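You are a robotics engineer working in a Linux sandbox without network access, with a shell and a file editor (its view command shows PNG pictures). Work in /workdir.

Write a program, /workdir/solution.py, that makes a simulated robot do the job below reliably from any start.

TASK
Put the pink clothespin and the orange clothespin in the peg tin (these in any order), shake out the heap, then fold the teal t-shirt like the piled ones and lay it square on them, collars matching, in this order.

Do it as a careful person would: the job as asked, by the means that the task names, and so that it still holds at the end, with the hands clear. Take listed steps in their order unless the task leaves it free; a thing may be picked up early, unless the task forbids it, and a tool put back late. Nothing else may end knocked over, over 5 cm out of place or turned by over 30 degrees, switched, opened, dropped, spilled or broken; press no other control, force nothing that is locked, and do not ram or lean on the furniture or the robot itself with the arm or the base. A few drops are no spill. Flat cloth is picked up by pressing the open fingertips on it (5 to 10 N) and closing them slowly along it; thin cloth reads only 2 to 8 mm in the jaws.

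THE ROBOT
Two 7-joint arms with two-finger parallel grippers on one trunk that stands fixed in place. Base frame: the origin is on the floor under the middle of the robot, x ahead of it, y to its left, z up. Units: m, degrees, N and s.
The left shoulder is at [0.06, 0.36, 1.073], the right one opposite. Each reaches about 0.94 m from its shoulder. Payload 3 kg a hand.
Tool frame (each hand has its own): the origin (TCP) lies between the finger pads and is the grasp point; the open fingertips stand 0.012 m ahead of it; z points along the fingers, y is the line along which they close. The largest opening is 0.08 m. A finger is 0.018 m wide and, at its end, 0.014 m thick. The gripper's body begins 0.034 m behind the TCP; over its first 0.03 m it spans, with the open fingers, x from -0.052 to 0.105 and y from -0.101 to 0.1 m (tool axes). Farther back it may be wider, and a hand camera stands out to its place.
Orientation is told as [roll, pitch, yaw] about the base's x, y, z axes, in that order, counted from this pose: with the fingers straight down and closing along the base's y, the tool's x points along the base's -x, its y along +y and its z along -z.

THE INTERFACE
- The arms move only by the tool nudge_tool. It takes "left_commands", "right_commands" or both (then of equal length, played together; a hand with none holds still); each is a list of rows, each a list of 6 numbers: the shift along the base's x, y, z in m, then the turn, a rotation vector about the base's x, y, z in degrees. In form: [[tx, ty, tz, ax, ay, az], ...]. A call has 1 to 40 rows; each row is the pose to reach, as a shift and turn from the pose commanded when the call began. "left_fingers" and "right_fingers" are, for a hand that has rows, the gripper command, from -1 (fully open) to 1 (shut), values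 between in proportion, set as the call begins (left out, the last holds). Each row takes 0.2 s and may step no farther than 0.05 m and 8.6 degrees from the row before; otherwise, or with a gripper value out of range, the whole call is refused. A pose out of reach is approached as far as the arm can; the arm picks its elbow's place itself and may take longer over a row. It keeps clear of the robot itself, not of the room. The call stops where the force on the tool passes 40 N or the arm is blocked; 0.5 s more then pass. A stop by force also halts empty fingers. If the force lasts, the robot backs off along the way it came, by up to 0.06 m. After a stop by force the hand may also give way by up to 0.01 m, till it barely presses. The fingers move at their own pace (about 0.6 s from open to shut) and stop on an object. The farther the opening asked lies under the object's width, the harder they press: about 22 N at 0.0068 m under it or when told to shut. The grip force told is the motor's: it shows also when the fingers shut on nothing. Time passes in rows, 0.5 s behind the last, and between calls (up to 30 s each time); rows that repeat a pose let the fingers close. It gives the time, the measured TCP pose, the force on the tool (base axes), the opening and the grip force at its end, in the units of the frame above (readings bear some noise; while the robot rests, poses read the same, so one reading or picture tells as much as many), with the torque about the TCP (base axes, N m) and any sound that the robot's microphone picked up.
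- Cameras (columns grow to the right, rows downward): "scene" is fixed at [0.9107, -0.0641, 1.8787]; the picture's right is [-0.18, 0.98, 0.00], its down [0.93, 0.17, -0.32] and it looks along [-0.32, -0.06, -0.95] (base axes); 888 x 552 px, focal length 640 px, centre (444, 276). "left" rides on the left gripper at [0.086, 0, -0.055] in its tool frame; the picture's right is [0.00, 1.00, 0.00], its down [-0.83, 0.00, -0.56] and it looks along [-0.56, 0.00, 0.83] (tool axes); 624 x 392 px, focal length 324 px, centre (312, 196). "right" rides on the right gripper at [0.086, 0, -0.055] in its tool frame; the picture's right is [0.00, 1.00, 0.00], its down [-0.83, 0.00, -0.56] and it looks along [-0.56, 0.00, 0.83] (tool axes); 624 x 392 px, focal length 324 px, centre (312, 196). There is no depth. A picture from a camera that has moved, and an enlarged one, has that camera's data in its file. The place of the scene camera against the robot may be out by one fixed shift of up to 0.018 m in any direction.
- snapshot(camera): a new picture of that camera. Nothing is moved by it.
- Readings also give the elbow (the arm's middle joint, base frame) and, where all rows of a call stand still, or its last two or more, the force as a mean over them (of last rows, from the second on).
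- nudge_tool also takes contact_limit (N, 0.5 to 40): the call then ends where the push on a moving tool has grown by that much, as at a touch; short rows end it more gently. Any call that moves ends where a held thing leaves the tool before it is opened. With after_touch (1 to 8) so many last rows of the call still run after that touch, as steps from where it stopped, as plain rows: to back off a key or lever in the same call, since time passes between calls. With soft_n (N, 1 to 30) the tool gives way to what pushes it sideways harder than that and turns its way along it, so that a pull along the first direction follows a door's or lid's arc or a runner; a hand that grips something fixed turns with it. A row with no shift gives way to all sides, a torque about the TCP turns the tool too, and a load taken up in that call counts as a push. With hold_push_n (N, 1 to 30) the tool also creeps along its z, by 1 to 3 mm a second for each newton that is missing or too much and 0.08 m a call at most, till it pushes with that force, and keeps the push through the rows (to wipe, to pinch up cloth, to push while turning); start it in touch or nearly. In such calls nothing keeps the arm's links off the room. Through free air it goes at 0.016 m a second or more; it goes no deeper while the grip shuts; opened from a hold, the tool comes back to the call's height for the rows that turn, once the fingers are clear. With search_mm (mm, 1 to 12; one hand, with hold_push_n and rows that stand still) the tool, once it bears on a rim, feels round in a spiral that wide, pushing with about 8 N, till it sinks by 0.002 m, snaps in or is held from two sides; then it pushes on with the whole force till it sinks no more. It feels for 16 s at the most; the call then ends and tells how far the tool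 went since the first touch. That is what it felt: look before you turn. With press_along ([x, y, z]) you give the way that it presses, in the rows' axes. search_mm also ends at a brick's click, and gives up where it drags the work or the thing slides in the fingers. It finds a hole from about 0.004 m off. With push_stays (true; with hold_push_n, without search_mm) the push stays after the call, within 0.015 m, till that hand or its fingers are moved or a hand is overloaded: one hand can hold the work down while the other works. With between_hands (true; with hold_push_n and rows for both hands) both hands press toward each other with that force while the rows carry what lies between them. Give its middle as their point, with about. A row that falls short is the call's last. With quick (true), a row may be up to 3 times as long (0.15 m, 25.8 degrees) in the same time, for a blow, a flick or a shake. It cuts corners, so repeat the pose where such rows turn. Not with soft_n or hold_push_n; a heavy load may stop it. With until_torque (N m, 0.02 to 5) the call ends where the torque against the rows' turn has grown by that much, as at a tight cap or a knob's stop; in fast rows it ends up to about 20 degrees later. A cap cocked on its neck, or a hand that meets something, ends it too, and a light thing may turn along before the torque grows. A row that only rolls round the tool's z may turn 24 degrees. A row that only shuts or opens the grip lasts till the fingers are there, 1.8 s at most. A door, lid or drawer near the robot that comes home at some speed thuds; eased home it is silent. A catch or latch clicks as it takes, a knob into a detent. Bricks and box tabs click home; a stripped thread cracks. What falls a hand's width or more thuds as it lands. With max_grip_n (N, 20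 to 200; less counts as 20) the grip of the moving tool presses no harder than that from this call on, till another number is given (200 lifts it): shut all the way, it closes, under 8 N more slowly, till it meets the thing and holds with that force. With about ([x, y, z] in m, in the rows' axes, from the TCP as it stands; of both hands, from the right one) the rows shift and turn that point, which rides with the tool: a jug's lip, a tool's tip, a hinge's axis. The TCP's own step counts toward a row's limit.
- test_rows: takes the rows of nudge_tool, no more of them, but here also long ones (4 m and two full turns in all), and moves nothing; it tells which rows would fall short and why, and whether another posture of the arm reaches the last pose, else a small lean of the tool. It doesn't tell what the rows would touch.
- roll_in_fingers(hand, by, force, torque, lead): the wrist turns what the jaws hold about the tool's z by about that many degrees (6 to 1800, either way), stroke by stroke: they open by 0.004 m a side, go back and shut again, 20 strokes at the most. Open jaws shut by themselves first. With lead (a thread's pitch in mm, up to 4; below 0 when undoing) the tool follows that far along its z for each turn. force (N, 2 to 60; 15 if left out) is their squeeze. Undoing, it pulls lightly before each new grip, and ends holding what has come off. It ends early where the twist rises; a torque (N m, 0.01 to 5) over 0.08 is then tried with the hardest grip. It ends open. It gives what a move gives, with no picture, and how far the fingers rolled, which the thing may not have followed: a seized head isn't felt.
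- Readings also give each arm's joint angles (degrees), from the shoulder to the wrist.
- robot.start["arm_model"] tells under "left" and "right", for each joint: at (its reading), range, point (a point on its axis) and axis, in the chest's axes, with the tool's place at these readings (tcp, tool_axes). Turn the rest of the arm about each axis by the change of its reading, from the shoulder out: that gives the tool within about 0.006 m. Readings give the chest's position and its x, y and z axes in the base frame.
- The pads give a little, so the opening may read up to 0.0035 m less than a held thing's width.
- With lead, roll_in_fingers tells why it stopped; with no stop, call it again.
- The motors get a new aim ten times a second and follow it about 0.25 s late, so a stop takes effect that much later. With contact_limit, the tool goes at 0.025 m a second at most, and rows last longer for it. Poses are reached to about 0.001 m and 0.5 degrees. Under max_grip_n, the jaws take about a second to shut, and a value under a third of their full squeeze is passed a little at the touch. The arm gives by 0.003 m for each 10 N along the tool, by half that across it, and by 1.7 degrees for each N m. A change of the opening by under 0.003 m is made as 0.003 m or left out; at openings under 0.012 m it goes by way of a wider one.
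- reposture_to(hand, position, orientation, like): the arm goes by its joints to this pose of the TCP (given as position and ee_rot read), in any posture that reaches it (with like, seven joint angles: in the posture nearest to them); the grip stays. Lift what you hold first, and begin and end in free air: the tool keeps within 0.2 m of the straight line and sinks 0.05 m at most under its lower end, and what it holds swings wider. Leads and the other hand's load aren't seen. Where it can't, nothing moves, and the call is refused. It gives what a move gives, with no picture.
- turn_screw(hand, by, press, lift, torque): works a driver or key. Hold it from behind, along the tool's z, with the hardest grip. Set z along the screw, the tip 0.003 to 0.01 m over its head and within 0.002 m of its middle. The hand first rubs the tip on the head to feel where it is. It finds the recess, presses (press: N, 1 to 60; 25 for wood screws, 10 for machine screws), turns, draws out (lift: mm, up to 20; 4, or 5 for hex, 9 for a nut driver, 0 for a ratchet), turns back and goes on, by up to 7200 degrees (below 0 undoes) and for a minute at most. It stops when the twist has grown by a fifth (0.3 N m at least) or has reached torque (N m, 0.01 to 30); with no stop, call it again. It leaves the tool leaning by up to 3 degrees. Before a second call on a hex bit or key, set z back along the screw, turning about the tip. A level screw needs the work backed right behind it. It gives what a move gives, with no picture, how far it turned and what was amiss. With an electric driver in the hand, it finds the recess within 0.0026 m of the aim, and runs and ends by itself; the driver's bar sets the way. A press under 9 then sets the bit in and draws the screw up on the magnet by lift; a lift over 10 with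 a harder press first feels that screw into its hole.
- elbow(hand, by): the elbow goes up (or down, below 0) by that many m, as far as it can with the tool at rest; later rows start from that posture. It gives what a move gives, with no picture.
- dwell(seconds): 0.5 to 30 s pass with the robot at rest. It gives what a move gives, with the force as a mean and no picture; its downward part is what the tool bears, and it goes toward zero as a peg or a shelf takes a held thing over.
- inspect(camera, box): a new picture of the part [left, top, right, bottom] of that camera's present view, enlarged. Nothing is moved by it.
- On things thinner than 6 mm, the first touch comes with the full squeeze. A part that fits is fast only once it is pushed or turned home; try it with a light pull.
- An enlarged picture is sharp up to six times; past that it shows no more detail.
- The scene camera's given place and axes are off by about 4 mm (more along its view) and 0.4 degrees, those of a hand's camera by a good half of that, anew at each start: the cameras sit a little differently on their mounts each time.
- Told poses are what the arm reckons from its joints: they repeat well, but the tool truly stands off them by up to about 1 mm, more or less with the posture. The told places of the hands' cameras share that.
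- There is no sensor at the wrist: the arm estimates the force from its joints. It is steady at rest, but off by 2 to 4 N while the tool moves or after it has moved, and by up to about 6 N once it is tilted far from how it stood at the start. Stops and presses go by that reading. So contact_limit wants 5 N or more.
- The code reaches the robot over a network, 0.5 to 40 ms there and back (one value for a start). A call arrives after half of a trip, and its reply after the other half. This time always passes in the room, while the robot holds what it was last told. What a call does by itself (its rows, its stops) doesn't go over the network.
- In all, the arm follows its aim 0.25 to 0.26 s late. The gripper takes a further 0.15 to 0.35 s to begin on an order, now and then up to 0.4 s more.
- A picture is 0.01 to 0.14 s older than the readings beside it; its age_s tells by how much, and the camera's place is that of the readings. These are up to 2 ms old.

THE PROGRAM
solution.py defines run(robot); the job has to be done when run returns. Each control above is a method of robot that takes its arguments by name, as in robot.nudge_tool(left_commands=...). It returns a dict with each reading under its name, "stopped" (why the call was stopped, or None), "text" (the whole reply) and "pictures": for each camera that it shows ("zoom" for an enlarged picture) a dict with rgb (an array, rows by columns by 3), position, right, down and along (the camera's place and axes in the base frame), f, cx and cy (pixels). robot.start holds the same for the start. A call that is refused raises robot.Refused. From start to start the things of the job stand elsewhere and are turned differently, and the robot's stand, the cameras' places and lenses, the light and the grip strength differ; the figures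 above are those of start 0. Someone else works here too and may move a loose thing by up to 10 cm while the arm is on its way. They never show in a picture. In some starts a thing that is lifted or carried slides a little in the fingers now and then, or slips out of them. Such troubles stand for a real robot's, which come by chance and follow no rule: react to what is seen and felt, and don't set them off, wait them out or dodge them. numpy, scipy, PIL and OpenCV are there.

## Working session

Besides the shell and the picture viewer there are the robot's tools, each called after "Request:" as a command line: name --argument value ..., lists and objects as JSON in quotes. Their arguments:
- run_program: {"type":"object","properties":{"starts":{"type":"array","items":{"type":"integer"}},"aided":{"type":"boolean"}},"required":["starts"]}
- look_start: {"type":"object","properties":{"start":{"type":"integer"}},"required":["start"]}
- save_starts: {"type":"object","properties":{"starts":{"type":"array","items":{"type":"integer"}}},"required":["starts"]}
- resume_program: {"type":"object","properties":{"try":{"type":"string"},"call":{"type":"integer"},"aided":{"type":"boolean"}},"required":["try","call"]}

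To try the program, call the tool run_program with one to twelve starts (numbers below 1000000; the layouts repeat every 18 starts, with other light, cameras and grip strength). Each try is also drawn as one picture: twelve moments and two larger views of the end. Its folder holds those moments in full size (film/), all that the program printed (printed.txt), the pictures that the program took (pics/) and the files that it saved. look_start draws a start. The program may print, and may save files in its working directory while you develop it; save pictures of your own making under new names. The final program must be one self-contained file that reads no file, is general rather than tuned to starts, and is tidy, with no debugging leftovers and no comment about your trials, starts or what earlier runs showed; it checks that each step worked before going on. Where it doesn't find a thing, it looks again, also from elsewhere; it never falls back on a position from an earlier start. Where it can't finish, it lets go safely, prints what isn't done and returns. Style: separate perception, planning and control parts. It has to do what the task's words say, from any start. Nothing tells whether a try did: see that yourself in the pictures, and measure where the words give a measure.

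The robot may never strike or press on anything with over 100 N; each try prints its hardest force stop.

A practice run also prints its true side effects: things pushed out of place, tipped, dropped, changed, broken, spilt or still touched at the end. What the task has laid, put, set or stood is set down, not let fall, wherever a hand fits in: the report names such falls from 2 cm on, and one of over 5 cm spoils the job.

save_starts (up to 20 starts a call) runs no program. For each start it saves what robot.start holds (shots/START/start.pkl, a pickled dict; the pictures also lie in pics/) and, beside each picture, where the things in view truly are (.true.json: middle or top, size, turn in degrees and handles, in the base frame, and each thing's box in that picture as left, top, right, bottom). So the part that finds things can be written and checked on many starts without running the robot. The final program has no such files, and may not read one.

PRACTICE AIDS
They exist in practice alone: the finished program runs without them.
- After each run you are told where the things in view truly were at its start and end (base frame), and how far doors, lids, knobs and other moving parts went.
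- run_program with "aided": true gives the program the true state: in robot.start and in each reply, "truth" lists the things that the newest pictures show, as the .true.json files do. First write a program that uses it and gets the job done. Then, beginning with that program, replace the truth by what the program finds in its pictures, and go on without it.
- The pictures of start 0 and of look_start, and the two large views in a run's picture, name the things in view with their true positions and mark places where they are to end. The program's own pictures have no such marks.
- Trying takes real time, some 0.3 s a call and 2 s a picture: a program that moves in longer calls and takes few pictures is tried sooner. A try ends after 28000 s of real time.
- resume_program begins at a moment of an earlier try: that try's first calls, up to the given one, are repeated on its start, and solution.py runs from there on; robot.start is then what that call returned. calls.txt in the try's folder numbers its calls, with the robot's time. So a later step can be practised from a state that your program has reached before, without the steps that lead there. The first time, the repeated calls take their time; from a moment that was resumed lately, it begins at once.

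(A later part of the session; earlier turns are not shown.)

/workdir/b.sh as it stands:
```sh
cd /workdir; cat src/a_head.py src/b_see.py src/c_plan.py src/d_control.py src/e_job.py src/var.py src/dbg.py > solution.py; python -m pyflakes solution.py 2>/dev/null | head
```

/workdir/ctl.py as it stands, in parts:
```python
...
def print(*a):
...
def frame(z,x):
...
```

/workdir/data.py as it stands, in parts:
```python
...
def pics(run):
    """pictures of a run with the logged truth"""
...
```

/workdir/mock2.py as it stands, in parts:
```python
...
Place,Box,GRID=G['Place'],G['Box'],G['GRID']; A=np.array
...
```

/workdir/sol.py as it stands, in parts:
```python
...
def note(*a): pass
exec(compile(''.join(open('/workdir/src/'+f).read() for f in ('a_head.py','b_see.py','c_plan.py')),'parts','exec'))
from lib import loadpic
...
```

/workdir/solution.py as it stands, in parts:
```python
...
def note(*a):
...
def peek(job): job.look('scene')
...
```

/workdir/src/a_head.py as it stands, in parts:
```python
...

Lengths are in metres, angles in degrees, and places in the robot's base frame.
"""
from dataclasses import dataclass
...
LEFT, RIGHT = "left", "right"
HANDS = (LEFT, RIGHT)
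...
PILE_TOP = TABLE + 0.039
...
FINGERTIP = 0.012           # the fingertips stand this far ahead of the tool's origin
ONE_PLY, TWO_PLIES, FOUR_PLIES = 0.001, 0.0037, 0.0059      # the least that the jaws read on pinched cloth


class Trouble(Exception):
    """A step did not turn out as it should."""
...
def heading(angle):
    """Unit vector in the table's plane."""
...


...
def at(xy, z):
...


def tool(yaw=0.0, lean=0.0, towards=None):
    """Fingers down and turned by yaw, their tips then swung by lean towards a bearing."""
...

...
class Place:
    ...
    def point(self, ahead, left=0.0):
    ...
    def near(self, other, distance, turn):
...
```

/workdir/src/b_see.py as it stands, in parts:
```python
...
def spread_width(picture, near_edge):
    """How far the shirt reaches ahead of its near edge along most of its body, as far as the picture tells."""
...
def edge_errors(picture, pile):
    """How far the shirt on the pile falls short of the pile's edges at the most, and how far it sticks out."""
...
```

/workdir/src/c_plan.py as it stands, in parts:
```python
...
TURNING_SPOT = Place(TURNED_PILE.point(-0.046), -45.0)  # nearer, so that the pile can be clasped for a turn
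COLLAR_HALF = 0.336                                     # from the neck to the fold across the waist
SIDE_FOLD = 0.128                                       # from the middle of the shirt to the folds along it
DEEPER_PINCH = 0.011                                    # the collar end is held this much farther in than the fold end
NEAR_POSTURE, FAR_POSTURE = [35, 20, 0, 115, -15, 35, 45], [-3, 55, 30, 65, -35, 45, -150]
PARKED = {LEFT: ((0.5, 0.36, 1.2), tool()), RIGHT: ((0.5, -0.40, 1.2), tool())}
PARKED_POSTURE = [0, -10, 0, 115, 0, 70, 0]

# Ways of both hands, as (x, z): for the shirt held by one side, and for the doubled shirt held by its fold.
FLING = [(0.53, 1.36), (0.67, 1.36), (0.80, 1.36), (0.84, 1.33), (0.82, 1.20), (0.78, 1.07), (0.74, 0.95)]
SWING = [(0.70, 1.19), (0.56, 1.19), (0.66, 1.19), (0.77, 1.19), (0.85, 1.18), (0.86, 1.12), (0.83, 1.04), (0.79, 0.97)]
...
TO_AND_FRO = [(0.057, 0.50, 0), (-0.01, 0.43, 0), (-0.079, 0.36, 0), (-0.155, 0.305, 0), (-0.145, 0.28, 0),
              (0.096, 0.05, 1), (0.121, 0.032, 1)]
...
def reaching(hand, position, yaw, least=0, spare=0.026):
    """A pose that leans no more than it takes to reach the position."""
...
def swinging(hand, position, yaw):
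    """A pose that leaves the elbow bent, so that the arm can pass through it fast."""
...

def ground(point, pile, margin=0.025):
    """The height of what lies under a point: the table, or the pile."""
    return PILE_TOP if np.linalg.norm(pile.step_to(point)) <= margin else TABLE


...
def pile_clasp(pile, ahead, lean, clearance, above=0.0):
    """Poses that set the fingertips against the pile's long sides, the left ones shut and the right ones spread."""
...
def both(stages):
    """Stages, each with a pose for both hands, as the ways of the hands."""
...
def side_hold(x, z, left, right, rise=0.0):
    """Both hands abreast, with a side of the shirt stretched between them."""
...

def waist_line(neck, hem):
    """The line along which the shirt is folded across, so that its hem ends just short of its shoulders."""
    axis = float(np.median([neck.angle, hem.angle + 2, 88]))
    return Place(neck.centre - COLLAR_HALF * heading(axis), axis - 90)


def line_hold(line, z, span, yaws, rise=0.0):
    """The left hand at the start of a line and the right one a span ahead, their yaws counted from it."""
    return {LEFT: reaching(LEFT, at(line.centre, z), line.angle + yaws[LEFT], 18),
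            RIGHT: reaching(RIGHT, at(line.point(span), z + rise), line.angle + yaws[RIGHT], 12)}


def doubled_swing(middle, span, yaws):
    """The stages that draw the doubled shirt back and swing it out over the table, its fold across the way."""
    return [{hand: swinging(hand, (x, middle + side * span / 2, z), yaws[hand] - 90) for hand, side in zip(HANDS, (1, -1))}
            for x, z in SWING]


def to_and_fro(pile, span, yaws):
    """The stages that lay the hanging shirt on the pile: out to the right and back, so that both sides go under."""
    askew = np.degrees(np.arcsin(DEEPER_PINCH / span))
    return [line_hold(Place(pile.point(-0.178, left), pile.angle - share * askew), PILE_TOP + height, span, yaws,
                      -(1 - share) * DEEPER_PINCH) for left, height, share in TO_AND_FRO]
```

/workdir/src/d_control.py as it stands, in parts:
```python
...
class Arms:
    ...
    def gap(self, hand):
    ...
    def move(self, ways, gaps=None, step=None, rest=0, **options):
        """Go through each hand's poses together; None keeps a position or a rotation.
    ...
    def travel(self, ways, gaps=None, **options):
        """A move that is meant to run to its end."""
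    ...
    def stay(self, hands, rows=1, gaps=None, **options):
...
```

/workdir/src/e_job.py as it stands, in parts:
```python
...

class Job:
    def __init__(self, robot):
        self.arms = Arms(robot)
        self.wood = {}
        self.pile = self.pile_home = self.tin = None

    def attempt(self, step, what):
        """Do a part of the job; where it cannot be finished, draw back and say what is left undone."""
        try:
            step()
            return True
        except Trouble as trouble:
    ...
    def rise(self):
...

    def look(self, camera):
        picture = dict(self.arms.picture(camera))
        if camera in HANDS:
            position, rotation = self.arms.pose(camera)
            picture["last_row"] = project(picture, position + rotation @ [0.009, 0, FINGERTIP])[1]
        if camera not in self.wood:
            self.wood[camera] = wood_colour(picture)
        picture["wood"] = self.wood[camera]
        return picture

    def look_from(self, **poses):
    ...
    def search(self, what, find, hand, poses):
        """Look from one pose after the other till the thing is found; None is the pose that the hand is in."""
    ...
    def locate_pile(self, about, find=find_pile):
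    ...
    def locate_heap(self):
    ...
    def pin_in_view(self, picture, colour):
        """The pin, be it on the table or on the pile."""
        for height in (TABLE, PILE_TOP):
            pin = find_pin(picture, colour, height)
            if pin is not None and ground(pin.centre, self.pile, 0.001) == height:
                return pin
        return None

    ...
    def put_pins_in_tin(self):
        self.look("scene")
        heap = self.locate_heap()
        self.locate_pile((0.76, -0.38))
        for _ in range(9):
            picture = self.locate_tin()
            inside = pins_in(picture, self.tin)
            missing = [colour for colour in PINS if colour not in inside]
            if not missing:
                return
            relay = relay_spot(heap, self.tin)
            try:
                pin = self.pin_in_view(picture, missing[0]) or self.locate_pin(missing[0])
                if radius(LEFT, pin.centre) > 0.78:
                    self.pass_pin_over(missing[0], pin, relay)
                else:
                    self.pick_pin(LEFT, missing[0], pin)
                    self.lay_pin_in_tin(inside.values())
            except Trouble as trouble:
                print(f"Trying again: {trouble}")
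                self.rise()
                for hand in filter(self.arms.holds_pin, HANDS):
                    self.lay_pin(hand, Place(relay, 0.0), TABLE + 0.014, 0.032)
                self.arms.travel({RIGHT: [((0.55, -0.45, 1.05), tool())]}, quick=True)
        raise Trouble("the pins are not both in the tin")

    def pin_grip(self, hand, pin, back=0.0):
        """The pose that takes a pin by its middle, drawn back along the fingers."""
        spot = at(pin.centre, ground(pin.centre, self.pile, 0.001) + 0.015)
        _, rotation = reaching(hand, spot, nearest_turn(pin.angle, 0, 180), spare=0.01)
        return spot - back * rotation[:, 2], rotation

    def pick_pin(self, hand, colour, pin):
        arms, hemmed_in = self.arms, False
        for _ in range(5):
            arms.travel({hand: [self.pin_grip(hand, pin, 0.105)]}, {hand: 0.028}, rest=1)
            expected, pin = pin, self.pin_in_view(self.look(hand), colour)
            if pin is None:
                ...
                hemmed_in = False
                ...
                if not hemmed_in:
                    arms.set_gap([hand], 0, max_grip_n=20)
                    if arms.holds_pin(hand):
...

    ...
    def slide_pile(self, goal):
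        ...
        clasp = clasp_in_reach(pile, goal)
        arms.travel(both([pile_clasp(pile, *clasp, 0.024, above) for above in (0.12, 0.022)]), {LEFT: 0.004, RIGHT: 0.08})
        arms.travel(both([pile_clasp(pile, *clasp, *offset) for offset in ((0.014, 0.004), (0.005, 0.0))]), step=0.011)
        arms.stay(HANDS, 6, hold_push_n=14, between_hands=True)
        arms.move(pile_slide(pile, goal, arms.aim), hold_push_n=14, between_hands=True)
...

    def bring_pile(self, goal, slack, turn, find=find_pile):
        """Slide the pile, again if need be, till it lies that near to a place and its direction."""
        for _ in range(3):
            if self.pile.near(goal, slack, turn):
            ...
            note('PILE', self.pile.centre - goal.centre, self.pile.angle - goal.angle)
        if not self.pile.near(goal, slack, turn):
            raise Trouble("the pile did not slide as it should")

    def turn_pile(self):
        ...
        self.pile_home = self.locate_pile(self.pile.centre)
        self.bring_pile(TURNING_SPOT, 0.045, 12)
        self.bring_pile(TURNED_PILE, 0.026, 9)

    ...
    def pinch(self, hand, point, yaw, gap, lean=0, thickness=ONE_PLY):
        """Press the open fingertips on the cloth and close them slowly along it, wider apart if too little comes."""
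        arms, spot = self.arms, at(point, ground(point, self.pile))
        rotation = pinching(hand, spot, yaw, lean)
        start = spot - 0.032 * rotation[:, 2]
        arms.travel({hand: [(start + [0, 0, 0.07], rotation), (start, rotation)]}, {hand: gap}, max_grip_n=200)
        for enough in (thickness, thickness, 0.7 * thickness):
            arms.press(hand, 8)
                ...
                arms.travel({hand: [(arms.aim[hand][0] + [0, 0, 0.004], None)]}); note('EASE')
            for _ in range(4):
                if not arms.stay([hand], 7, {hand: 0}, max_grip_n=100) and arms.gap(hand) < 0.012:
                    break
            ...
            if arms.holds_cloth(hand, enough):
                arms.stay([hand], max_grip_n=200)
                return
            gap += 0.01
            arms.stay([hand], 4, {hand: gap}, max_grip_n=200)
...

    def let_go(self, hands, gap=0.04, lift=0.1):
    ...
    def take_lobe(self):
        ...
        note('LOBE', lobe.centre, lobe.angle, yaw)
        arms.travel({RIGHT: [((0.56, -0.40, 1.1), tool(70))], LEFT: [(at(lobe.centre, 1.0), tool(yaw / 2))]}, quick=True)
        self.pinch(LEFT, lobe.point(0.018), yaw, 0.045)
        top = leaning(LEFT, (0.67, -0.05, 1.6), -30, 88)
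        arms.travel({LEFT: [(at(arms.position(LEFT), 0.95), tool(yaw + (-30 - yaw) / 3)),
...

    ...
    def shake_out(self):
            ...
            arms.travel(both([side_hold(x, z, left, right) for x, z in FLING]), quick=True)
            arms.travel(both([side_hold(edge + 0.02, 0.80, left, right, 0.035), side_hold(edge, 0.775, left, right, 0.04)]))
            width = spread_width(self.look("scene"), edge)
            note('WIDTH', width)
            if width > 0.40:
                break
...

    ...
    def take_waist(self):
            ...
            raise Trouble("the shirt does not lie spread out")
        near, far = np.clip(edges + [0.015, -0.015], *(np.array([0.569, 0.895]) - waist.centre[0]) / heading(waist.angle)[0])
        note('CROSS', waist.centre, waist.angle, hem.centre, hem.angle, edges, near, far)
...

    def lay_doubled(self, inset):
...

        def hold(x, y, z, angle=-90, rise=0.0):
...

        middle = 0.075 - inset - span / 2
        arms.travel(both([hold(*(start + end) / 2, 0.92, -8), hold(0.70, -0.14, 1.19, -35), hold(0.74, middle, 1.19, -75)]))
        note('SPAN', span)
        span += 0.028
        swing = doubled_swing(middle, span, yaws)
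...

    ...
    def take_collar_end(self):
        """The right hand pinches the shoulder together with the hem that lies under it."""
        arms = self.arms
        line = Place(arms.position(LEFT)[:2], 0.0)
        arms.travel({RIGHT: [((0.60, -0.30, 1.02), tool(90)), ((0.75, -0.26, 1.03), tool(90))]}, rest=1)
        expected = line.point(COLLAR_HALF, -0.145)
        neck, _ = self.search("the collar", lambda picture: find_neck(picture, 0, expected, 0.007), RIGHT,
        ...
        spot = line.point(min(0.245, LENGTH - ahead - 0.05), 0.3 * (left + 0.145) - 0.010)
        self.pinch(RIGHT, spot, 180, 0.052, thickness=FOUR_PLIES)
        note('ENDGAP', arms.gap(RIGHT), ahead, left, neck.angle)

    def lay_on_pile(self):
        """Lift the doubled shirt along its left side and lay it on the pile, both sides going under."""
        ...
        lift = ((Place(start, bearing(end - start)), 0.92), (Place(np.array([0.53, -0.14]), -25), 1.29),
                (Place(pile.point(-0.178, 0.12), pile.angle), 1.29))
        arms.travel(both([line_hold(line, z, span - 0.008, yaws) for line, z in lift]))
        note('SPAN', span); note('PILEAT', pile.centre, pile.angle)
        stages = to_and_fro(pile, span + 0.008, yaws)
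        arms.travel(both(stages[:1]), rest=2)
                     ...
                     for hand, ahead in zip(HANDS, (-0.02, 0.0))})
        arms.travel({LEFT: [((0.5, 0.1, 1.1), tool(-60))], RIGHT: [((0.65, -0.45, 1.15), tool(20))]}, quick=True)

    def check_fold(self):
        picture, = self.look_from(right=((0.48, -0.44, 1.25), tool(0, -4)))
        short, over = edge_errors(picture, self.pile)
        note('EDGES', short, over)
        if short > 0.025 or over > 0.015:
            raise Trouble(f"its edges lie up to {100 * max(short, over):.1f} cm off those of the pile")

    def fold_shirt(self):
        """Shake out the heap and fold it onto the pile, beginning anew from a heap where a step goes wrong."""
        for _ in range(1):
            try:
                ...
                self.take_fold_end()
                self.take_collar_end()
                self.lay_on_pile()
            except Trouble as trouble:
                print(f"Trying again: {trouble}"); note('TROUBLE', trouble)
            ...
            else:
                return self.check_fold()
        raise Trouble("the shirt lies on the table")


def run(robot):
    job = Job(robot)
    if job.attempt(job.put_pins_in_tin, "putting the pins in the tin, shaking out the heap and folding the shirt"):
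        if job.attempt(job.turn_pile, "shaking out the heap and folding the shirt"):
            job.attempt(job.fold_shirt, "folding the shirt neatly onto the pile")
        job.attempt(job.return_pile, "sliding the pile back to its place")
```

```bash
cd /workdir && for r in 52 38; do grep -A3 -m1 'slide_pile:876' runs/029_start$r/log.txt | cut -c1-420; grep -A2 -m1 'slide_pile:875' runs/029_start$r/log.txt | cut -c1-200; done; grep -A2 -m1 'slide_pile:875' runs/029_start37/log.txt | cut -c1-200; python - <<'E'
import glob,re
# left elbow-ish joints at first clasp, and whether the slide was stopped
for run in sorted(glob.glob('runs/02[6789]_*')):
    L=open(run+'/log.txt').read().split('\n')
    i=[k for k,l in enumerate(L) if 'slide_pile' in l and l.startswith('#')]
    if len(i)<4: continue
    k=i[3]; print(run[5:], 'STOP' if 'stop=None' not in L[k] else '    ', L[i[2]+1].split(' q ')[1], L[i[2]+2].split(' q ')[1])
E
```

```text
#86 [99.0s rt250] slide_pile:876 bring_pile:889 stop=stopped in row 8 (left hand): the force on the tool passed its limit at 40 N (the readings are from after the stop); the commanded pose is now the measured one
     l [0.6088, -0.2464, 0.7719] [11.3, -4.7, -103.2] F [-1.4, 2.5, 2.3] gap 0.004 grip 0.0 q [37.5, 72.2, 19.9, 52.9, -28.3, 46.7, -43.0]
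     r [0.5781, -0.5409, 0.7723] [-0.3, -5.9, 77.6] F [-1.9, -2.0, 0.4] gap 0.0799 grip 0.1 q [1.5, 33.8, -19.4, 123.2, 35.6, 29.3, -124.4]
SLID [-0.155, 11.0] row 8 (left ha 0.7719 0.7723
#85 [96.9s rt245] slide_pile:875 bring_pile:889 stop=None
     l [0.6024, -0.2693, 0.7709] [11.2, -4.7, -86.6] F [-0.2, 14.8, 2.8] gap 0.004 grip 0.1 q [44.3, 80.1, 16.2, 36.2, -26.2, 55.6, -27.2]
     r [0.6588, -0.5637, 0.7724] [0.0, -5.7, 93.6] F [-1.9, -16.1, -1.7] gap 0.0799 grip 0.2 q [-1.2, 43.8, -19.3, 103.6, 29.6, 40.1, -133.0]
#109 [123.6s rt279] slide_pile:876 bring_pile:889 stop=stopped in row 9 (left hand): the force on the tool passed its limit at 40 N (the readings are from after the stop); the commanded pose is now the measured one
     l [0.6157, -0.238, 0.7737] [11.1, -4.9, -107.3] F [0.5, -0.7, 3.6] gap 0.0027 grip 0.0 q [34.8, 71.9, 22.8, 54.2, -30.2, 46.5, -47.6]
     r [0.5583, -0.5278, 0.7721] [-0.4, -5.8, 73.1] F [-1.0, -0.3, 0.4] gap 0.0798 grip 0.0 q [2.8, 31.4, -19.2, 128.1, 37.7, 26.2, -121.4]
SLID [-0.15, 11.0] row 9 (left ha 0.7737 0.7721
#108 [121.3s rt271] slide_pile:875 bring_pile:889 stop=None
     l [0.6067, -0.2614, 0.7709] [10.7, -4.6, -86.6] F [-2.0, 13.6, 4.5] gap 0.003 grip 0.0 q [42.3, 78.6, 18.1, 39.5, -28.1, 54.7, -27.0]
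     r [0.6596, -0.5568, 0.7724] [0.0, -5.8, 93.6] F [0.0, -13.3, 0.9] gap 0.0798 grip 0.0 q [-0.7, 43.5, -19.1, 104.0, 29.6, 40.0, -132.5]
#73 [90.1s rt222] slide_pile:875 bring_pile:889 stop=None
     l [0.6077, -0.2617, 0.7712] [10.8, -4.5, -86.7] F [-2.9, 14.3, 3.3] gap 0.0031 grip 0.2 q [43.8, 78.7, 14.6, 38.6, -24.1, 54.6, -28.2]
     r [0.659, -0.5571, 0.7717] [-0.3, -5.7, 93.4] F [1.5, -13.6, -1.2] gap 0.08 grip 0.1 q [-19.4, 41.1, 0.5, 105.5, 8.8, 35.6, -119.6]
026_start0      [43.8, 78.8, 14.5, 38.3, -24.1, 54.6, -28.1] [0.8, 43.6, -20.6, 104.4, 31.1, 40.1, -133.5]
026_start1      [44.7, 78.8, 13.2, 38.3, -23.0, 54.3, -27.9] [0.3, 44.1, -20.6, 103.5, 31.2, 40.5, -134.0]
026_start13      [44.3, 80.6, 16.0, 35.2, -25.9, 56.3, -27.3] [12.1, 48.6, -33.8, 102.7, 44.6, 44.8, -141.5]
026_start14      [44.2, 78.5, 15.0, 39.2, -25.0, 54.4, -26.5] [4.5, 46.1, -25.3, 101.7, 35.5, 42.7, -136.2]
026_start17      [42.4, 79.8, 19.0, 37.3, -28.9, 55.7, -27.7] [2.7, 45.3, -23.1, 102.4, 33.8, 41.8, -134.5]
026_start2      [43.3, 78.3, 15.5, 39.7, -25.5, 53.8, -27.2] [-20.3, 41.5, 1.4, 104.8, 7.2, 36.0, -119.1]
026_start3      [43.6, 78.4, 13.1, 38.9, -22.0, 54.1, -31.4] [2.2, 44.2, -21.7, 103.8, 32.6, 40.1, -132.0]
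026_start4      [40.7, 74.6, 11.4, 46.3, -20.5, 50.3, -32.0] [4.5, 42.7, -21.3, 106.5, 33.0, 38.9, -131.1]
026_start5      [42.7, 77.9, 16.5, 40.6, -27.0, 53.9, -27.2] [2.2, 44.9, -22.1, 102.9, 32.3, 40.8, -133.7]
026_start7      [45.8, 78.1, 7.4, 39.2, -16.3, 53.3, -31.2] [3.4, 43.5, -22.7, 105.7, 33.3, 39.6, -133.9]
026_start8      [42.2, 79.8, 18.2, 37.5, -28.3, 55.3, -27.8] [1.5, 43.3, -21.1, 105.4, 31.9, 39.4, -133.8]
026_start9      [42.8, 79.0, 13.4, 38.1, -22.7, 54.1, -29.7] [3.3, 43.1, -22.1, 106.2, 32.9, 39.3, -133.5]
027_start1      [44.9, 79.7, 13.3, 36.8, -23.0, 55.2, -27.8] [2.7, 44.9, -23.3, 103.3, 33.6, 41.3, -135.4]
027_start10      [42.3, 79.2, 17.6, 38.2, -27.5, 54.9, -28.7] [2.3, 44.2, -22.1, 104.0, 33.6, 40.5, -134.1]
027_start11      [47.5, 78.4, 6.4, 38.3, -15.0, 53.8, -30.5] [-0.9, 44.2, -19.3, 103.0, 29.6, 39.8, -132.5]
027_start12      [44.2, 77.4, 13.0, 41.1, -22.8, 53.0, -27.5] [-1.2, 44.2, -18.6, 102.7, 28.7, 39.9, -132.0]
027_start15      [43.9, 79.1, 14.7, 37.8, -24.4, 54.8, -28.3] [1.5, 44.3, -21.5, 103.5, 32.0, 40.4, -133.8]
027_start16      [43.8, 79.4, 15.1, 37.3, -25.3, 55.5, -27.7] [-25.3, 41.8, 6.9, 104.7, 0.5, 35.7, -114.2]
027_start17      [42.5, 79.7, 18.6, 37.5, -28.8, 55.6, -27.6] [2.0, 45.0, -22.1, 102.5, 32.4, 41.3, -133.7]
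027_start2      [42.9, 78.6, 16.4, 39.1, -26.6, 54.7, -27.5] [-19.4, 41.2, 0.7, 105.2, 7.8, 35.9, -118.7]
027_start5      [43.5, 79.7, 16.8, 37.0, -26.7, 55.6, -26.8] [2.2, 45.3, -22.6, 102.2, 33.0, 41.6, -134.8]
027_start6      [41.8, 78.7, 16.1, 39.0, -25.5, 54.5, -29.0] [-0.2, 42.9, -18.5, 105.2, 29.2, 38.9, -131.8]
027_start7      [44.3, 78.4, 10.2, 38.8, -18.9, 53.7, -31.9] [3.5, 43.0, -22.5, 106.4, 33.2, 39.1, -133.2]
027_start9      [43.2, 78.4, 12.6, 39.1, -22.4, 53.8, -29.2] [4.5, 43.6, -23.5, 106.0, 34.7, 39.7, -135.0]
028_start18      [41.2, 78.7, 18.0, 39.5, -27.9, 53.8, -29.8] [1.6, 43.5, -20.7, 104.9, 31.3, 39.3, -131.0]
028_start20      [42.5, 80.4, 19.0, 36.2, -29.3, 56.2, -27.5] [-0.3, 43.7, -19.6, 103.9, 30.4, 39.8, -132.5]
028_start21      [45.1, 78.9, 13.4, 38.0, -23.1, 54.7, -28.0] [-17.3, 41.9, -1.9, 104.0, 10.5, 36.6, -121.2]
028_start22      [38.9, 70.9, 12.5, 53.7, -22.5, 46.6, -31.0] [6.2, 42.2, -22.0, 108.0, 33.6, 38.2, -130.5]
028_start24      [42.9, 78.5, 16.5, 39.3, -26.7, 54.5, -26.7] [-0.1, 43.6, -19.7, 104.2, 30.0, 39.8, -133.0]
028_start25      [42.0, 79.1, 17.0, 38.3, -27.0, 55.0, -28.5] [3.7, 44.3, -23.0, 104.2, 33.4, 40.5, -133.9]
028_start26      [41.1, 79.8, 19.4, 37.5, -28.8, 55.4, -29.9] [2.4, 43.3, -21.6, 105.6, 32.2, 39.3, -132.2]
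028_start28      [42.7, 79.0, 17.5, 38.6, -27.4, 55.0, -27.5] [0.9, 44.2, -21.0, 103.5, 31.3, 40.5, -133.5]
028_start30      [44.7, 78.7, 14.8, 38.5, -25.2, 54.6, -26.1] [3.2, 45.4, -24.2, 102.8, 34.6, 41.5, -136.4]
028_start31      [42.1, 79.0, 19.5, 39.1, -30.0, 54.8, -26.0] [0.7, 44.3, -20.9, 103.1, 31.2, 40.6, -133.8]
028_start32      [43.6, 79.1, 14.9, 37.8, -24.5, 55.1, -29.4] [-25.2, 41.3, 6.6, 105.9, 1.2, 35.1, -113.4]
028_start34      [44.2, 82.8, 17.0, 31.1, -26.1, 58.5, -29.2] [-0.7, 44.0, -19.3, 103.3, 29.7, 39.9, -132.1]
029_start37      [43.8, 78.7, 14.6, 38.6, -24.1, 54.6, -28.2] [-19.4, 41.1, 0.5, 105.5, 8.8, 35.6, -119.6]
029_start38 STOP [42.3, 78.6, 18.1, 39.5, -28.1, 54.7, -27.0] [-0.7, 43.5, -19.1, 104.0, 29.6, 40.0, -132.5]
029_start39      [46.1, 78.3, 10.2, 38.8, -19.4, 54.0, -29.1] [8.1, 47.0, -29.5, 102.7, 40.5, 43.3, -138.7]
029_start41      [43.7, 78.3, 13.8, 39.2, -23.4, 54.2, -28.4] [-24.3, 41.6, 5.9, 105.2, 2.9, 35.4, -115.7]
029_start43      [44.1, 78.9, 8.7, 37.5, -16.6, 54.3, -33.8] [4.0, 43.4, -22.5, 105.7, 34.0, 39.7, -132.9]
029_start45      [33.3, 82.9, 41.1, 39.2, -54.0, 58.8, -21.9] [2.9, 43.3, -22.3, 105.9, 33.3, 39.4, -134.6]
029_start47      [43.5, 79.7, 16.2, 37.1, -25.8, 55.2, -27.6] [-18.8, 41.2, -0.3, 105.5, 9.3, 35.6, -120.3]
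029_start48      [45.2, 79.6, 11.0, 36.4, -20.3, 55.1, -29.1] [-1.5, 43.4, -17.9, 104.1, 28.5, 38.5, -132.0]
029_start50      [44.1, 78.9, 12.9, 38.2, -22.4, 54.5, -29.4] [-0.5, 43.2, -18.7, 105.0, 29.9, 38.6, -132.0]
029_start51      [44.3, 79.9, 13.2, 36.0, -22.4, 55.5, -29.6] [-20.0, 41.0, 1.3, 105.8, 8.0, 35.3, -119.1]
029_start52 STOP [44.3, 80.1, 16.2, 36.2, -26.2, 55.6, -27.2] [-1.2, 43.8, -19.3, 103.6, 29.6, 40.1, -133.0]
029_start53      [45.4, 80.6, 11.7, 34.6, -20.8, 56.2, -30.0] [0.8, 44.1, -20.8, 103.7, 31.4, 40.2, -133.1]
```

```bash
cd /workdir && ls runs/029_start37; sed -n '185,192p' runs/029_start37/calls.txt | cut -c1-400; ls runs/029_start37/film; cat runs/029_start37/pics/202_right.json | head -c 600; cat data.py; grep -h -o 'rt[0-9]*\]' runs/029_start*/log.txt | tr -d 'rt]' | sort -n | tail -1
```

```text
calls.txt
film
film.png
log.txt
pics
printed.txt
solution.py
185 309.8 s snapshot
186 310.9 s nudge_tool
187 310.9 s snapshot
188 314.8 s nudge_tool
189 316.5 s nudge_tool
190 318.4 s nudge_tool
191 319.9 s nudge_tool
192 322.3 s nudge_tool
00_0s.png
01_18s.png
02_35s.png
03_59s.png
04_81s.png
05_107s.png
06_133s.png
07_174s.png
08_210s.png
09_272s.png
10_303s.png
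11_341s.png
{"position": [0.3978, -0.441, 1.309], "right": [-0.0023, 1.0, 0.0014], "down": [0.8617, 0.0012, 0.5074], "along": [0.5074, 0.0025, -0.8617], "f": 324.3, "cx": 312.0, "cy": 196.0, "age_s": 0.039}import glob,json,re
from lib import *
def pics(run):
    """pictures of a run with the logged truth"""
    fs=[f for f in sorted(glob.glob(run+'/pics/*.png')) if not f.split('/')[-1].startswith('000')]
    L=[];last=''
    for l in open(run+'/log.txt'):
        m=re.match(r'#(\d+) \[.*?\] (.*?) stop=',l)
        if m: last=m.group(2)
        if ' PIC ' in l: L.append((l,last))
    fs=fs[len(fs)-len(L):]
    for f,(l,last) in zip(fs,L):
        assert l.split()[2] in f,(f,l)
        yield f,l.split()[3]+' '+last,{t['name']:t for t in json.loads(l[l.index('['):])}
4638
```

```bash
cd /workdir && python - <<'E'
import glob,re,json,numpy as np
from data import pics
rows=[]
for run in sorted(glob.glob('runs/02[89]_*')):
    T=open(run+'/log.txt').read()
    m=re.search(r'CROSS (\[.*?\]) (\S+) \[.*?\] \S+ \[.*?\] (\S+) (\S+)',T)
    if not m: continue
    c=np.array(json.loads(m[1])); a=np.radians(float(m[2])); near=float(m[3]); s=c+near*np.array([np.cos(a),np.sin(a)])
    b=None
    for f,cc,t in pics(run):
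        b=t.get('folded beige t-shirt',b)
        if 'take_waist' in cc: break
    h=np.radians(b['yaw']+90); d=s-np.array(b['centre'][:2]); loc=np.array([d@[np.cos(h),np.sin(h)],d@[-np.sin(h),np.cos(h)]])
    seg=T[m.end():].split('SPAN')[0]
    g=re.findall(r'GAP l (\S+)',seg); hold=re.search(r'HOLD (\S+) (\S+)',T[m.end():])
    z=[re.search(r'l \[.*?, .*?, (.*?)\]',x)[1] for x in re.findall(r'pinch:9\d\d take_waist:104\d stop=None\n(.*)\n.*\nGAP l',seg)]
    rows.append((loc[0],run[5:],s.round(3),loc.round(3),g,hold and hold[1],z))
for r in sorted(rows,key=lambda r:r[0]): print(*r[1:])
E
```

```text
029_start51 [ 0.569 -0.159] [-0.251  0.145] ['0.0043'] 0.004 ['0.7675']
028_start31 [ 0.569 -0.158] [-0.25   0.141] ['0.0027', '0.0038'] 0.0035 ['0.7672', '0.7671']
029_start37 [ 0.569 -0.167] [-0.246  0.135] ['0.0034', '0.0037'] 0.0037 ['0.7673', '0.767']
028_start20 [ 0.569 -0.173] [-0.245  0.133] ['0.0036', '0.0036', '0.0036'] 0.0033 ['0.7665', '0.7662', '0.7665']
028_start30 [ 0.569 -0.17 ] [-0.243  0.135] ['0.0032', '0.0043'] 0.0036 ['0.7677', '0.7676']
029_start50 [ 0.569 -0.172] [-0.239  0.135] ['0.003', '0.0036', '0.0032'] 0.0032 ['0.7682', '0.7685', '0.7686']
029_start41 [ 0.569 -0.182] [-0.238  0.124] ['0.003', '0.0033', '0.0036'] 0.0036 ['0.7672', '0.7672', '0.767']
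028_start32 [ 0.569 -0.158] [-0.235  0.149] ['0.0035', '0.0038'] 0.0035 ['0.7664', '0.7663']
029_start39 [ 0.569 -0.161] [-0.234  0.138] ['0.0032', '0.0032', '0.0046'] 0.0042 ['0.7664', '0.7665', '0.7666']
028_start22 [ 0.569 -0.172] [-0.233  0.134] ['0.0034', '0.0036', '0.0036'] 0.0034 ['0.7671', '0.7674', '0.7674']
029_start53 [ 0.569 -0.16 ] [-0.233  0.147] ['0.0031', '0.007'] 0.0032 ['0.7672', '0.7671']
028_start28 [ 0.569 -0.185] [-0.231  0.125] ['0.0033', '0.0039'] 0.0033 ['0.7672', '0.7672']
028_start25 [ 0.569 -0.169] [-0.23  0.14] ['0.0034', '0.0035', '0.0035'] 0.0032 ['0.7668', '0.767', '0.7669']
029_start45 [ 0.569 -0.172] [-0.228  0.133] ['0.0033', '0.0033', '0.0033'] 0.0033 ['0.7668', '0.767', '0.7668']
029_start47 [ 0.569 -0.168] [-0.228  0.14 ] ['0.0036', '0.0032', '0.008'] 0.0036 ['0.7671', '0.7672', '0.7672']
029_start38 [ 0.569 -0.181] [-0.227  0.127] ['0.0034', '0.007'] 0.004 ['0.7674', '0.7669']
028_start26 [ 0.569 -0.179] [-0.225  0.133] ['0.0033', '0.0036', '0.0039'] 0.0033 ['0.767', '0.7671', '0.7669']
028_start34 [ 0.569 -0.174] [-0.224  0.126] ['0.0037'] 0.0034 ['0.7672']
028_start24 [ 0.569 -0.169] [-0.222  0.144] ['0.0033', '0.0033', '0.0036'] 0.0036 ['0.7674', '0.7673', '0.7673']
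029_start43 [ 0.569 -0.191] [-0.219  0.121] ['0.0032', '0.0041'] 0.0039 ['0.7665', '0.7664']
028_start21 [ 0.569 -0.187] [-0.217  0.117] ['0.0037'] 0.0034 ['0.768']
028_start18 [ 0.569 -0.187] [-0.212  0.117] ['0.0035', '0.0038'] 0.0032 ['0.7673', '0.7672']
029_start48 [ 0.569 -0.193] [-0.211  0.125] [] None []
```

```bash
cd /workdir && cat t_fin.py | head -40; python t_fin.py '028_*' 2>&1 | cut -c1-220
```

```text
from sol import *
import sys,glob,re
from data import pics
for run in sorted(glob.glob('runs/'+sys.argv[1])):
    b=None; got=[]
    for f,c,t in pics(run):
        b=t.get('folded beige t-shirt',b)
        if re.search('look_from.*check_fold',c) and 'right' in f: got.append((f,b,t))
    if not got: continue
    f,b,t=got[0]; T=[v for k,v in t.items() if 'teal' in k][0]
    P=Place(np.array(b['centre'][:2]),b['yaw']+90)
    m,_=shirt_mask(pic(f),PILE_TOP+0.006); q=P.local(GRID[m])
    def side(a0,a1): s=q[(q[:,0]>a0)&(q[:,0]<a1)]; return s[:,1].max(),s[:,1].min()
    def end(l0,l1): s=q[(q[:,1]>l0)&(q[:,1]<l1)]; return s[:,0].min(),s[:,0].max()
    log=open(run+'/log.txt').read(); 
    mm=lambda v:(np.array(v)*1000).round().astype(int).tolist()
    n=P.local(np.array(T['neck'][:2])); K=P.local(np.array(T['own_corners'])[:,:2])
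    print(run[5:].ljust(12),'neck',mm(n),'far sides',mm(side(0.08,0.11)),'mid',mm(side(-0.02,0.02)),'near',mm(side(-0.16,-0.13)),'L end',mm(end(0.1,0.115)),'M',mm(end(-0.02,0.02)),'R end',mm(end(-0.115,-0.1)),'hem',mm(K[:2].ravel()),'top',round(T['top_z']-0.789,3) if 'top_z' in T else '')
028_start18  neck [158, -3] far sides [141, -135] mid [143, -137] near [143, -128] L end [-189, 154] M [-182, 156] R end [-180, 160] hem [84, 115, 121, -33] top 0.04
028_start20  neck [149, 17] far sides [145, -144] mid [146, -147] near [146, -147] L end [-185, 156] M [-186, 149] R end [-183, 150] hem [147, 72, 112, -25] top 0.046
028_start21  neck [158, 9] far sides [129, -138] mid [132, -144] near [136, -139] L end [-180, 162] M [-179, 158] R end [-181, 167] hem [137, 43, 102, -8] top 0.04
028_start22  neck [155, 20] far sides [152, -131] mid [149, -138] near [143, -141] L end [-202, 152] M [-190, 148] R end [-188, 152] hem [104, 36, 114, -31] top 0.045
028_start24  neck [166, 15] far sides [139, -141] mid [138, -146] near [140, -140] L end [-181, 166] M [-171, 166] R end [-169, 172] hem [140, 68, 114, -4] top 0.042
028_start25  neck [155, 22] far sides [155, -130] mid [150, -135] near [149, -134] L end [-194, 163] M [-189, 155] R end [-183, 151] hem [130, 40, 106, -24] top 0.048
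028_start26  neck [150, 8] far sides [137, -130] mid [138, -134] near [143, -132] L end [-184, 153] M [-185, 146] R end [-186, 149] hem [142, 68, 79, 14] top 0.045
028_start28  neck [150, -8] far sides [131, -142] mid [132, -144] near [135, -144] L end [-199, 143] M [-194, 145] R end [-192, 154] hem [96, 31, 106, -22] top 0.037
028_start30  neck [152, 1] far sides [129, -136] mid [129, -139] near [129, -138] L end [-193, 150] M [-184, 152] R end [-181, 164] hem [122, 38, 100, 6] top 0.05
028_start31  neck [147, 18] far sides [140, -139] mid [141, -144] near [145, -130] L end [-197, 152] M [-190, 149] R end [-184, 153] hem [111, 29, 124, -42] top 0.04
028_start32  neck [160, -10] far sides [136, -141] mid [139, -144] near [144, -137] L end [-192, 154] M [-181, 158] R end [-167, 161] hem [109, 28, 99, -19] top 0.058
028_start34  neck [160, 20] far sides [142, -125] mid [139, -132] near [142, -131] L end [-181, 165] M [-178, 162] R end [-172, 170] hem [123, 30, 110, -10] top 0.047
```

```bash
cd /workdir && rm -rf fin && mkdir fin && cp src/a_head.py src/b_see.py src/c_plan.py src/d_control.py src/e_job.py fin/ && python - <<'E'
import re
def edit(name, pairs):
    p='fin/'+name; s=open(p).read()
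    s=re.sub(r"; note\(.*\)\n","\n",s)
    s=re.sub(r"\n *note\(.*\)(?=\n)","",s)
    s=re.sub(r"\n *peek\(self\)(?=\n)","",s)
    for a,b in pairs:
        assert s.count(a)==1,(name,a,s.count(a))
        s=s.replace(a,b)
    open(p,'w').write(s.rstrip('\n')+'\n'+('' if name.startswith('e_') else '\n\n'))

edit('a_head.py',[
("ONE_PLY, TWO_PLIES, FOUR_PLIES = 0.001, 0.0037, 0.0059      # the least that the jaws read on pinched cloth\n",
 "ONE_PLY, TWO_PLIES, FOUR_PLIES = 0.001, 0.0037, 0.0059      # the least that the jaws read on pinched cloth\n"
 "PLEAT = 0.008               # from this reading on, more than four plies have come into the jaws\n"),
("Lengths are in metres, angles in degrees, and places in the robot's base frame.\n",
 "The shirt is flung out by one side, doubled across its waist, then lifted along a side and laid on the pile\n"
 "with both sides going under. The pile is turned for that time, so that both hands reach along it.\n\n"
 "Lengths are in metres, angles in degrees, and places in the robot's base frame.\n"),
])
edit('b_see.py',[])
edit('c_plan.py',[
("DEEPER_PINCH = 0.011                                    # the collar end is held this much farther in than the fold end\n",
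 "DEEPER_PINCH = 0.011                                    # the collar end is held this much farther in than the fold end\n"
 "GATHER = 0.009                                          # and this much more for each time that it is pinched anew\n"),
("PARKED_POSTURE = [0, -10, 0, 115, 0, 70, 0]\n",
 "PARKED_POSTURE = [0, -10, 0, 115, 0, 70, 0]\nLEFT_ASIDE = (0.5, 0.1, 1.1), tool(-60)\n"),
("def ground(point, pile, margin=0.025):\n    \"\"\"The height of what lies under a point: the table, or the pile.\"\"\"",
 "def ground(point, pile, margin=0.001):\n    \"\"\"The height of what lies under a point or within a margin of it: the table, or the pile.\"\"\""),
("""    return [{hand: swinging(hand, (x, middle + side * span / 2, z), yaws[hand] - 90) for hand, side in zip(HANDS, (1, -1))}
            for x, z in SWING]""",
 """    return [{hand: swinging(hand, (x, middle + side * span / 2, z), yaws[hand] - 90)
             for hand, side in zip(HANDS, (1, -1))} for x, z in SWING]"""),
("def to_and_fro(pile, span, yaws):","def to_and_fro(pile, span, yaws, deeper):"),
("""    askew = np.degrees(np.arcsin(DEEPER_PINCH / span))
    return [line_hold(Place(pile.point(-0.178, left), pile.angle - share * askew), PILE_TOP + height, span, yaws,
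                      -(1 - share) * DEEPER_PINCH) for left, height, share in TO_AND_FRO]""",
 """    askew = np.degrees(np.arcsin(deeper / span))
    return [line_hold(Place(pile.point(FOLD_END, left), pile.angle - share * askew), PILE_TOP + height, span, yaws,
                      -(1 - share) * deeper) for left, height, share in TO_AND_FRO]


def pats(pile):
    \"\"\"For each pat along the two side folds, the right hand's poses high over it, just over it and on it.\"\"\"
    spots = [*pile.point(np.array([0.09, -0.025, -0.14]), -0.116), *pile.point(np.array([-0.14, -0.025, 0.09]), 0.116)]
    return [[reaching(RIGHT, at(spot, PILE_TOP + height), pile.angle + 90) for height in (0.085, 0.042, 0.018)]
            for spot in spots]"""),
("SIDE_FOLD = 0.128                                       # from the middle of the shirt to the folds along it\n",
 "SIDE_FOLD = 0.128                                       # from the middle of the shirt to the folds along it\n"
 "FOLD_END = -0.175                                       # where along the pile the left hand lays the fold end\n"),
("""def waist_line(neck, hem):""","""def waist_line(neck, hem):"""),
("""def line_hold(line, z, span, yaws, rise=0.0):""",
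 """def waist_grips(waist, edges):
    \"\"\"Where along the waist line the hands pinch: just inside the shirt's edges, on the table and within reach.\"\"\"
    limits = (np.array([0.569, 0.895]) - waist.centre[0]) / heading(waist.angle)[0]
    return np.clip(edges + [0.015, -0.015], *limits)


def line_hold(line, z, span, yaws, rise=0.0):"""),
])
edit('d_control.py',[
("        for _ in range(4):\n            self.stay([hand], rows, hold_push_n=force)","        for _ in range(10):\n            self.stay([hand], rows, hold_push_n=force)"),
])
edit('e_job.py',[
("ground(pin.centre, self.pile, 0.001) == height","ground(pin.centre, self.pile) == height"),
("ground(pin.centre, self.pile, 0.001) + 0.015","ground(pin.centre, self.pile) + 0.015"),
("""class Job:
    def __init__""","""class Job:
    \"\"\"The steps of the job, each checked by what the cameras and the fingers tell.\"\"\"

    def __init__"""),
("""    def look(self, camera):
        picture""","""    def look(self, camera):
        \"\"\"A new picture, with the row where the fingers begin and the table's colour in this camera's first one.\"\"\"
        picture"""),
("""        self.look("scene")
        heap = self.locate_heap()""","""        self.look("scene")      # while the table is still mostly bare
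        heap = self.locate_heap()"""),
("""        arms.travel(both([pile_clasp(pile, *clasp, 0.024, above) for above in (0.12, 0.022)]), {LEFT: 0.004, RIGHT: 0.08})
        arms.travel(both([pile_clasp(pile, *clasp, *offset) for offset in ((0.014, 0.004), (0.005, 0.0))]), step=0.011)
""","""        approach = [pile_clasp(pile, *clasp, clearance, above)
                    for clearance, above in ((0.024, 0.12), (0.024, 0.022), (0.014, 0.004), (0.005, 0.0))]
        arms.travel(both(approach[:2]), {LEFT: 0.004, RIGHT: 0.08})
        arms.travel(both(approach[2:]), step=0.011)
"""),
("""        if not self.pile.near(goal, slack, turn):
            raise Trouble("the pile did not""","""        if not self.pile.near(goal, 1.3 * slack, 1.3 * turn):
            raise Trouble("the pile did not"""),
("self.bring_pile(TURNING_SPOT, 0.045, 12)","self.bring_pile(TURNING_SPOT, 0.06, 13)"),
("""        \"\"\"Press the open fingertips on the cloth and close them slowly along it, wider apart if too little comes.\"\"\"
""","""        \"\"\"Press the open fingertips on the cloth and close them slowly along it, wider apart if too little comes.

        Gives how many tries that took.
        \"\"\"
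"""),
("start = spot - 0.032 * rotation[:, 2]","start = spot - (0.032 + ground(point, self.pile, 0.025) - spot[2]) * rotation[:, 2]"),
("for enough in (thickness, thickness, 0.7 * thickness):","for tries, enough in enumerate((thickness, thickness, 0.7 * thickness), 1):"),
("max_grip_n=100)","max_grip_n=20)"),
("""                arms.stay([hand], max_grip_n=200)
                return
""","""                arms.stay([hand], max_grip_n=200)
                return tries
"""),
("""        arms.travel({RIGHT: [((0.56, -0.40, 1.1), tool(70))], LEFT: [(at(lobe.centre, 1.0), tool(yaw / 2))]}, quick=True)
""","""        arms.travel({RIGHT: [((0.56, -0.40, 1.1), tool(70))], LEFT: [(at(lobe.centre, 1.0), tool(yaw / 2))]},
                    quick=True)
"""),
("""            arms.travel(both([side_hold(edge + 0.02, 0.80, left, right, 0.035), side_hold(edge, 0.775, left, right, 0.04)]))
            width = spread_width(self.look("scene"), edge)
            if width > 0.40:
""","""            arms.travel(both([side_hold(edge + 0.02, 0.80, left, right, 0.035),
                              side_hold(edge, 0.775, left, right, 0.04)]))
            if spread_width(self.look("scene"), edge) > 0.40:
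"""),
("near, far = np.clip(edges + [0.015, -0.015], *(np.array([0.569, 0.895]) - waist.centre[0]) / heading(waist.angle)[0])","near, far = waist_grips(waist, edges)"),
("""        arms.travel(both([hold(*(start + end) / 2, 0.92, -8), hold(0.70, -0.14, 1.19, -35), hold(0.74, middle, 1.19, -75)]))
""","""        arms.travel(both([hold(*(start + end) / 2, 0.92, -8), hold(0.70, -0.14, 1.19, -35),
                          hold(0.74, middle, 1.19, -75)]))
"""),
("""        \"\"\"The right hand pinches the shoulder together with the hem that lies under it.\"\"\"
""","""        \"\"\"The right hand pinches the shoulder together with the hem that lies under it.

        Gives how much farther in it holds the shirt than the left one.
        \"\"\"
"""),
("""        self.pinch(RIGHT, spot, 180, 0.052, thickness=FOUR_PLIES)
""","""        tries = self.pinch(RIGHT, spot, 180, 0.052, thickness=FOUR_PLIES)
        if arms.gap(RIGHT) >= PLEAT:
            self.let_go([RIGHT], 0.06, 0.03)
            tries += self.pinch(RIGHT, spot, 180, 0.047, thickness=FOUR_PLIES)
        return DEEPER_PINCH + GATHER * min(tries - 1, 2)
"""),
("    def lay_on_pile(self):","    def lay_on_pile(self, deeper):"),
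("pile.point(-0.178, 0.12)","pile.point(FOLD_END, 0.12)"),
("to_and_fro(pile, span + 0.008, yaws)","to_and_fro(pile, span + 0.008, yaws, deeper)"),
("arms.travel({LEFT: [((0.5, 0.1, 1.1), tool(-60))], RIGHT: [((0.65, -0.45, 1.15), tool(20))]}, quick=True)",
 "arms.travel({LEFT: [LEFT_ASIDE], RIGHT: [((0.65, -0.45, 1.15), tool(20))]}, quick=True)"),
("""    def check_fold(self):
        picture, = self.look_from(right=((0.48, -0.44, 1.25), tool(0, -4)))
        short, over = edge_errors(picture, self.pile)
        if short > 0.025 or over > 0.015:
            raise Trouble(f"its edges lie up to {100 * max(short, over):.1f} cm off those of the pile")

""",""),
("for _ in range(1):","for _ in range(3):"),
("""                self.take_collar_end()
                self.lay_on_pile()
""","""                self.lay_on_pile(self.take_collar_end())
                return
"""),
("""            else:
                return self.check_fold()
        raise Trouble("the shirt lies on the table")
""","""        raise Trouble("the shirt lies on the table")

    def check_fold(self):
        picture, = self.look_from(right=((0.48, -0.44, 1.25), tool(0, -4)))
        short, over = edge_errors(picture, self.pile)
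        if short > 0.025 or over > 0.015:
            raise Trouble(f"its edges lie up to {100 * max(short, over):.1f} cm off those of the pile")

    def pat_folds(self):
        \"\"\"Pat down the folds along both sides, and see that the pile has stayed in its place.\"\"\"
        arms = self.arms
        arms.travel({LEFT: [LEFT_ASIDE]}, quick=True)
        for high, low, touching in pats(self.pile):
            position = arms.position(RIGHT)
            arms.travel({RIGHT: [(at(position, max(position[2], high[0][2])), None), high, low]}, {RIGHT: 0.045})
            arms.move({RIGHT: [touching]}, contact_limit=8)
        self.rise()
        if not self.locate_pile(self.pile.centre, find_stack).near(self.pile_home, 0.05, 15):
            raise Trouble("the pile has moved")
"""),
("""    if job.attempt(job.put_pins_in_tin, "putting the pins in the tin, shaking out the heap and folding the shirt"):
        if job.attempt(job.turn_pile, "shaking out the heap and folding the shirt"):
            job.attempt(job.fold_shirt, "folding the shirt neatly onto the pile")
        job.attempt(job.return_pile, "sliding the pile back to its place")""",
"""    if not job.attempt(job.put_pins_in_tin, "putting the pins in the tin, shaking out the heap and folding the shirt"):
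        return
    folded = (job.attempt(job.turn_pile, "shaking out the heap and folding the shirt")
              and job.attempt(job.fold_shirt, "folding the shirt onto the pile"))
    if folded:
        job.attempt(job.check_fold, "laying the shirt square on the pile")
    if job.attempt(job.return_pile, "sliding the pile back to its place") and folded:
        job.attempt(job.pat_folds, "patting the shirt flat")"""),
])
E
cat > bf.sh <<'E'
cd /workdir; cat fin/a_head.py fin/b_see.py fin/c_plan.py fin/d_control.py fin/e_job.py > solution.py; python -m pyflakes solution.py 2>/dev/null | head; awk 'length>120{print FILENAME": "FNR": "length}' solution.py; grep -n 'note(\|peek(' solution.py
E
sh bf.sh; wc -l solution.py; python -c "import ast;ast.parse(open('solution.py').read())"; for n in 0 2; do python mock2.py $n 2>&1 | cut -c1-170 | tail -22; done
```

```text
1186 solution.py
call 55 slide_pile:902 bring_pile:912 right short 0.000 dq 37 [ 0.417 -0.461  0.93 ] [ 21. -22. -43. 162. -18.  34. -50.]
call 57 slide_pile:897 bring_pile:912 right short 0.000 dq 36 [ 0.425 -0.453  0.792] [  31.   17.  -35.  155.   63.   16. -110.]
call 61 slide_pile:902 bring_pile:912 right short 0.000 dq 38 [ 0.453 -0.496  0.93 ] [ 34. -17. -58. 154. -15.  34. -55.]
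call 89 shake_out:1040 fold_shirt:1148 right short 0.000 dq 40 [ 0.74  -0.461  0.95 ] [  33.   35.  -46.  105.   38.   40. -122.]
call 93 take_waist:1052 fold_shirt:1149 left short 0.000 dq 46 [ 0.5  -0.02  1.27] [ 85.   8. -49.  82.   6.  93.  37.]
call 93 take_waist:1052 fold_shirt:1149 right short 0.000 dq 44 [ 0.46 -0.42  1.27] [ 100.   46. -136.  114.   31.  101.  -40.]
  repost left [ 30.  -1.   0. 146. -15.  18.  29.] (np.float64(0.454), np.int64(1), np.int64(0))
  repost right [  -4.   58.   25.   66.  -37.   44. -145.] (np.float64(0.41), np.int64(4), np.int64(1))
   clearance press:649 pinch:942 (np.float64(0.182), np.int64(2), np.int64(1))
   clearance pinch:946 take_waist:1066 (np.float64(0.182), np.int64(2), np.int64(1))
   clearance pinch:949 take_waist:1066 (np.float64(0.182), np.int64(2), np.int64(1))
   clearance lay_doubled:1079 fold_shirt:1149 (np.float64(0.187), np.int64(2), np.int64(1))
call 116 let_go:958 take_fold_end:1102 right short 0.000 dq 33 [ 0.445 -0.308  0.911] [-14. -14.  26. 165.  18.  16. -91.]
   clearance lay_on_pile:1134 fold_shirt:1151 (np.float64(0.188), np.int64(2), np.int64(1))
time 244.49999999999986 {'put_pins_in_tin': 0, 'slide_pile': 59, 'take_lobe': 82, 'take_tail': 101, 'lay_diagonal': 110, 'take_shoulder': 121, 'shake_out': 129, 'take_wai
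call 89 shake_out:1040 fold_shirt:1148 right short 0.000 dq 47 [ 0.74  -0.461  0.95 ] [-53.  37.  50. 105. -42.  41. -73.]
call 93 take_waist:1052 fold_shirt:1149 left short 0.000 dq 41 [ 0.5  -0.02  1.27] [ 69.   6. -30.  82.   3.  92.  39.]
call 93 take_waist:1052 fold_shirt:1149 right short 0.000 dq 48 [ 0.46 -0.42  1.27] [-151.   31.  153.  116.  -13.   92.    5.]
  repost left [ 30.  -1.   0. 146. -15.  18.  29.] (np.float64(0.574), np.int64(2), np.int64(4))
  repost right [  -4.   58.   25.   66.  -37.   44. -145.] (np.float64(0.41), np.int64(4), np.int64(1))
   clearance press:649 pinch:942 (np.float64(0.182), np.int64(2), np.int64(1))
   clearance pinch:946 take_waist:1066 (np.float64(0.182), np.int64(2), np.int64(1))
   clearance pinch:949 take_waist:1066 (np.float64(0.182), np.int64(2), np.int64(1))
   clearance lay_doubled:1079 fold_shirt:1149 (np.float64(0.187), np.int64(2), np.int64(1))
call 116 let_go:958 take_fold_end:1102 right short 0.000 dq 33 [ 0.445 -0.308  0.911] [-14. -14.  26. 165.  18.  16. -91.]
   clearance lay_on_pile:1134 fold_shirt:1151 (np.float64(0.188), np.int64(2), np.int64(1))
time 237.8999999999999 {'put_pins_in_tin': 0, 'slide_pile': 56, 'take_lobe': 79, 'take_tail': 95, 'lay_diagonal': 104, 'take_shoulder': 114, 'shake_out': 122, 'take_waist
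```

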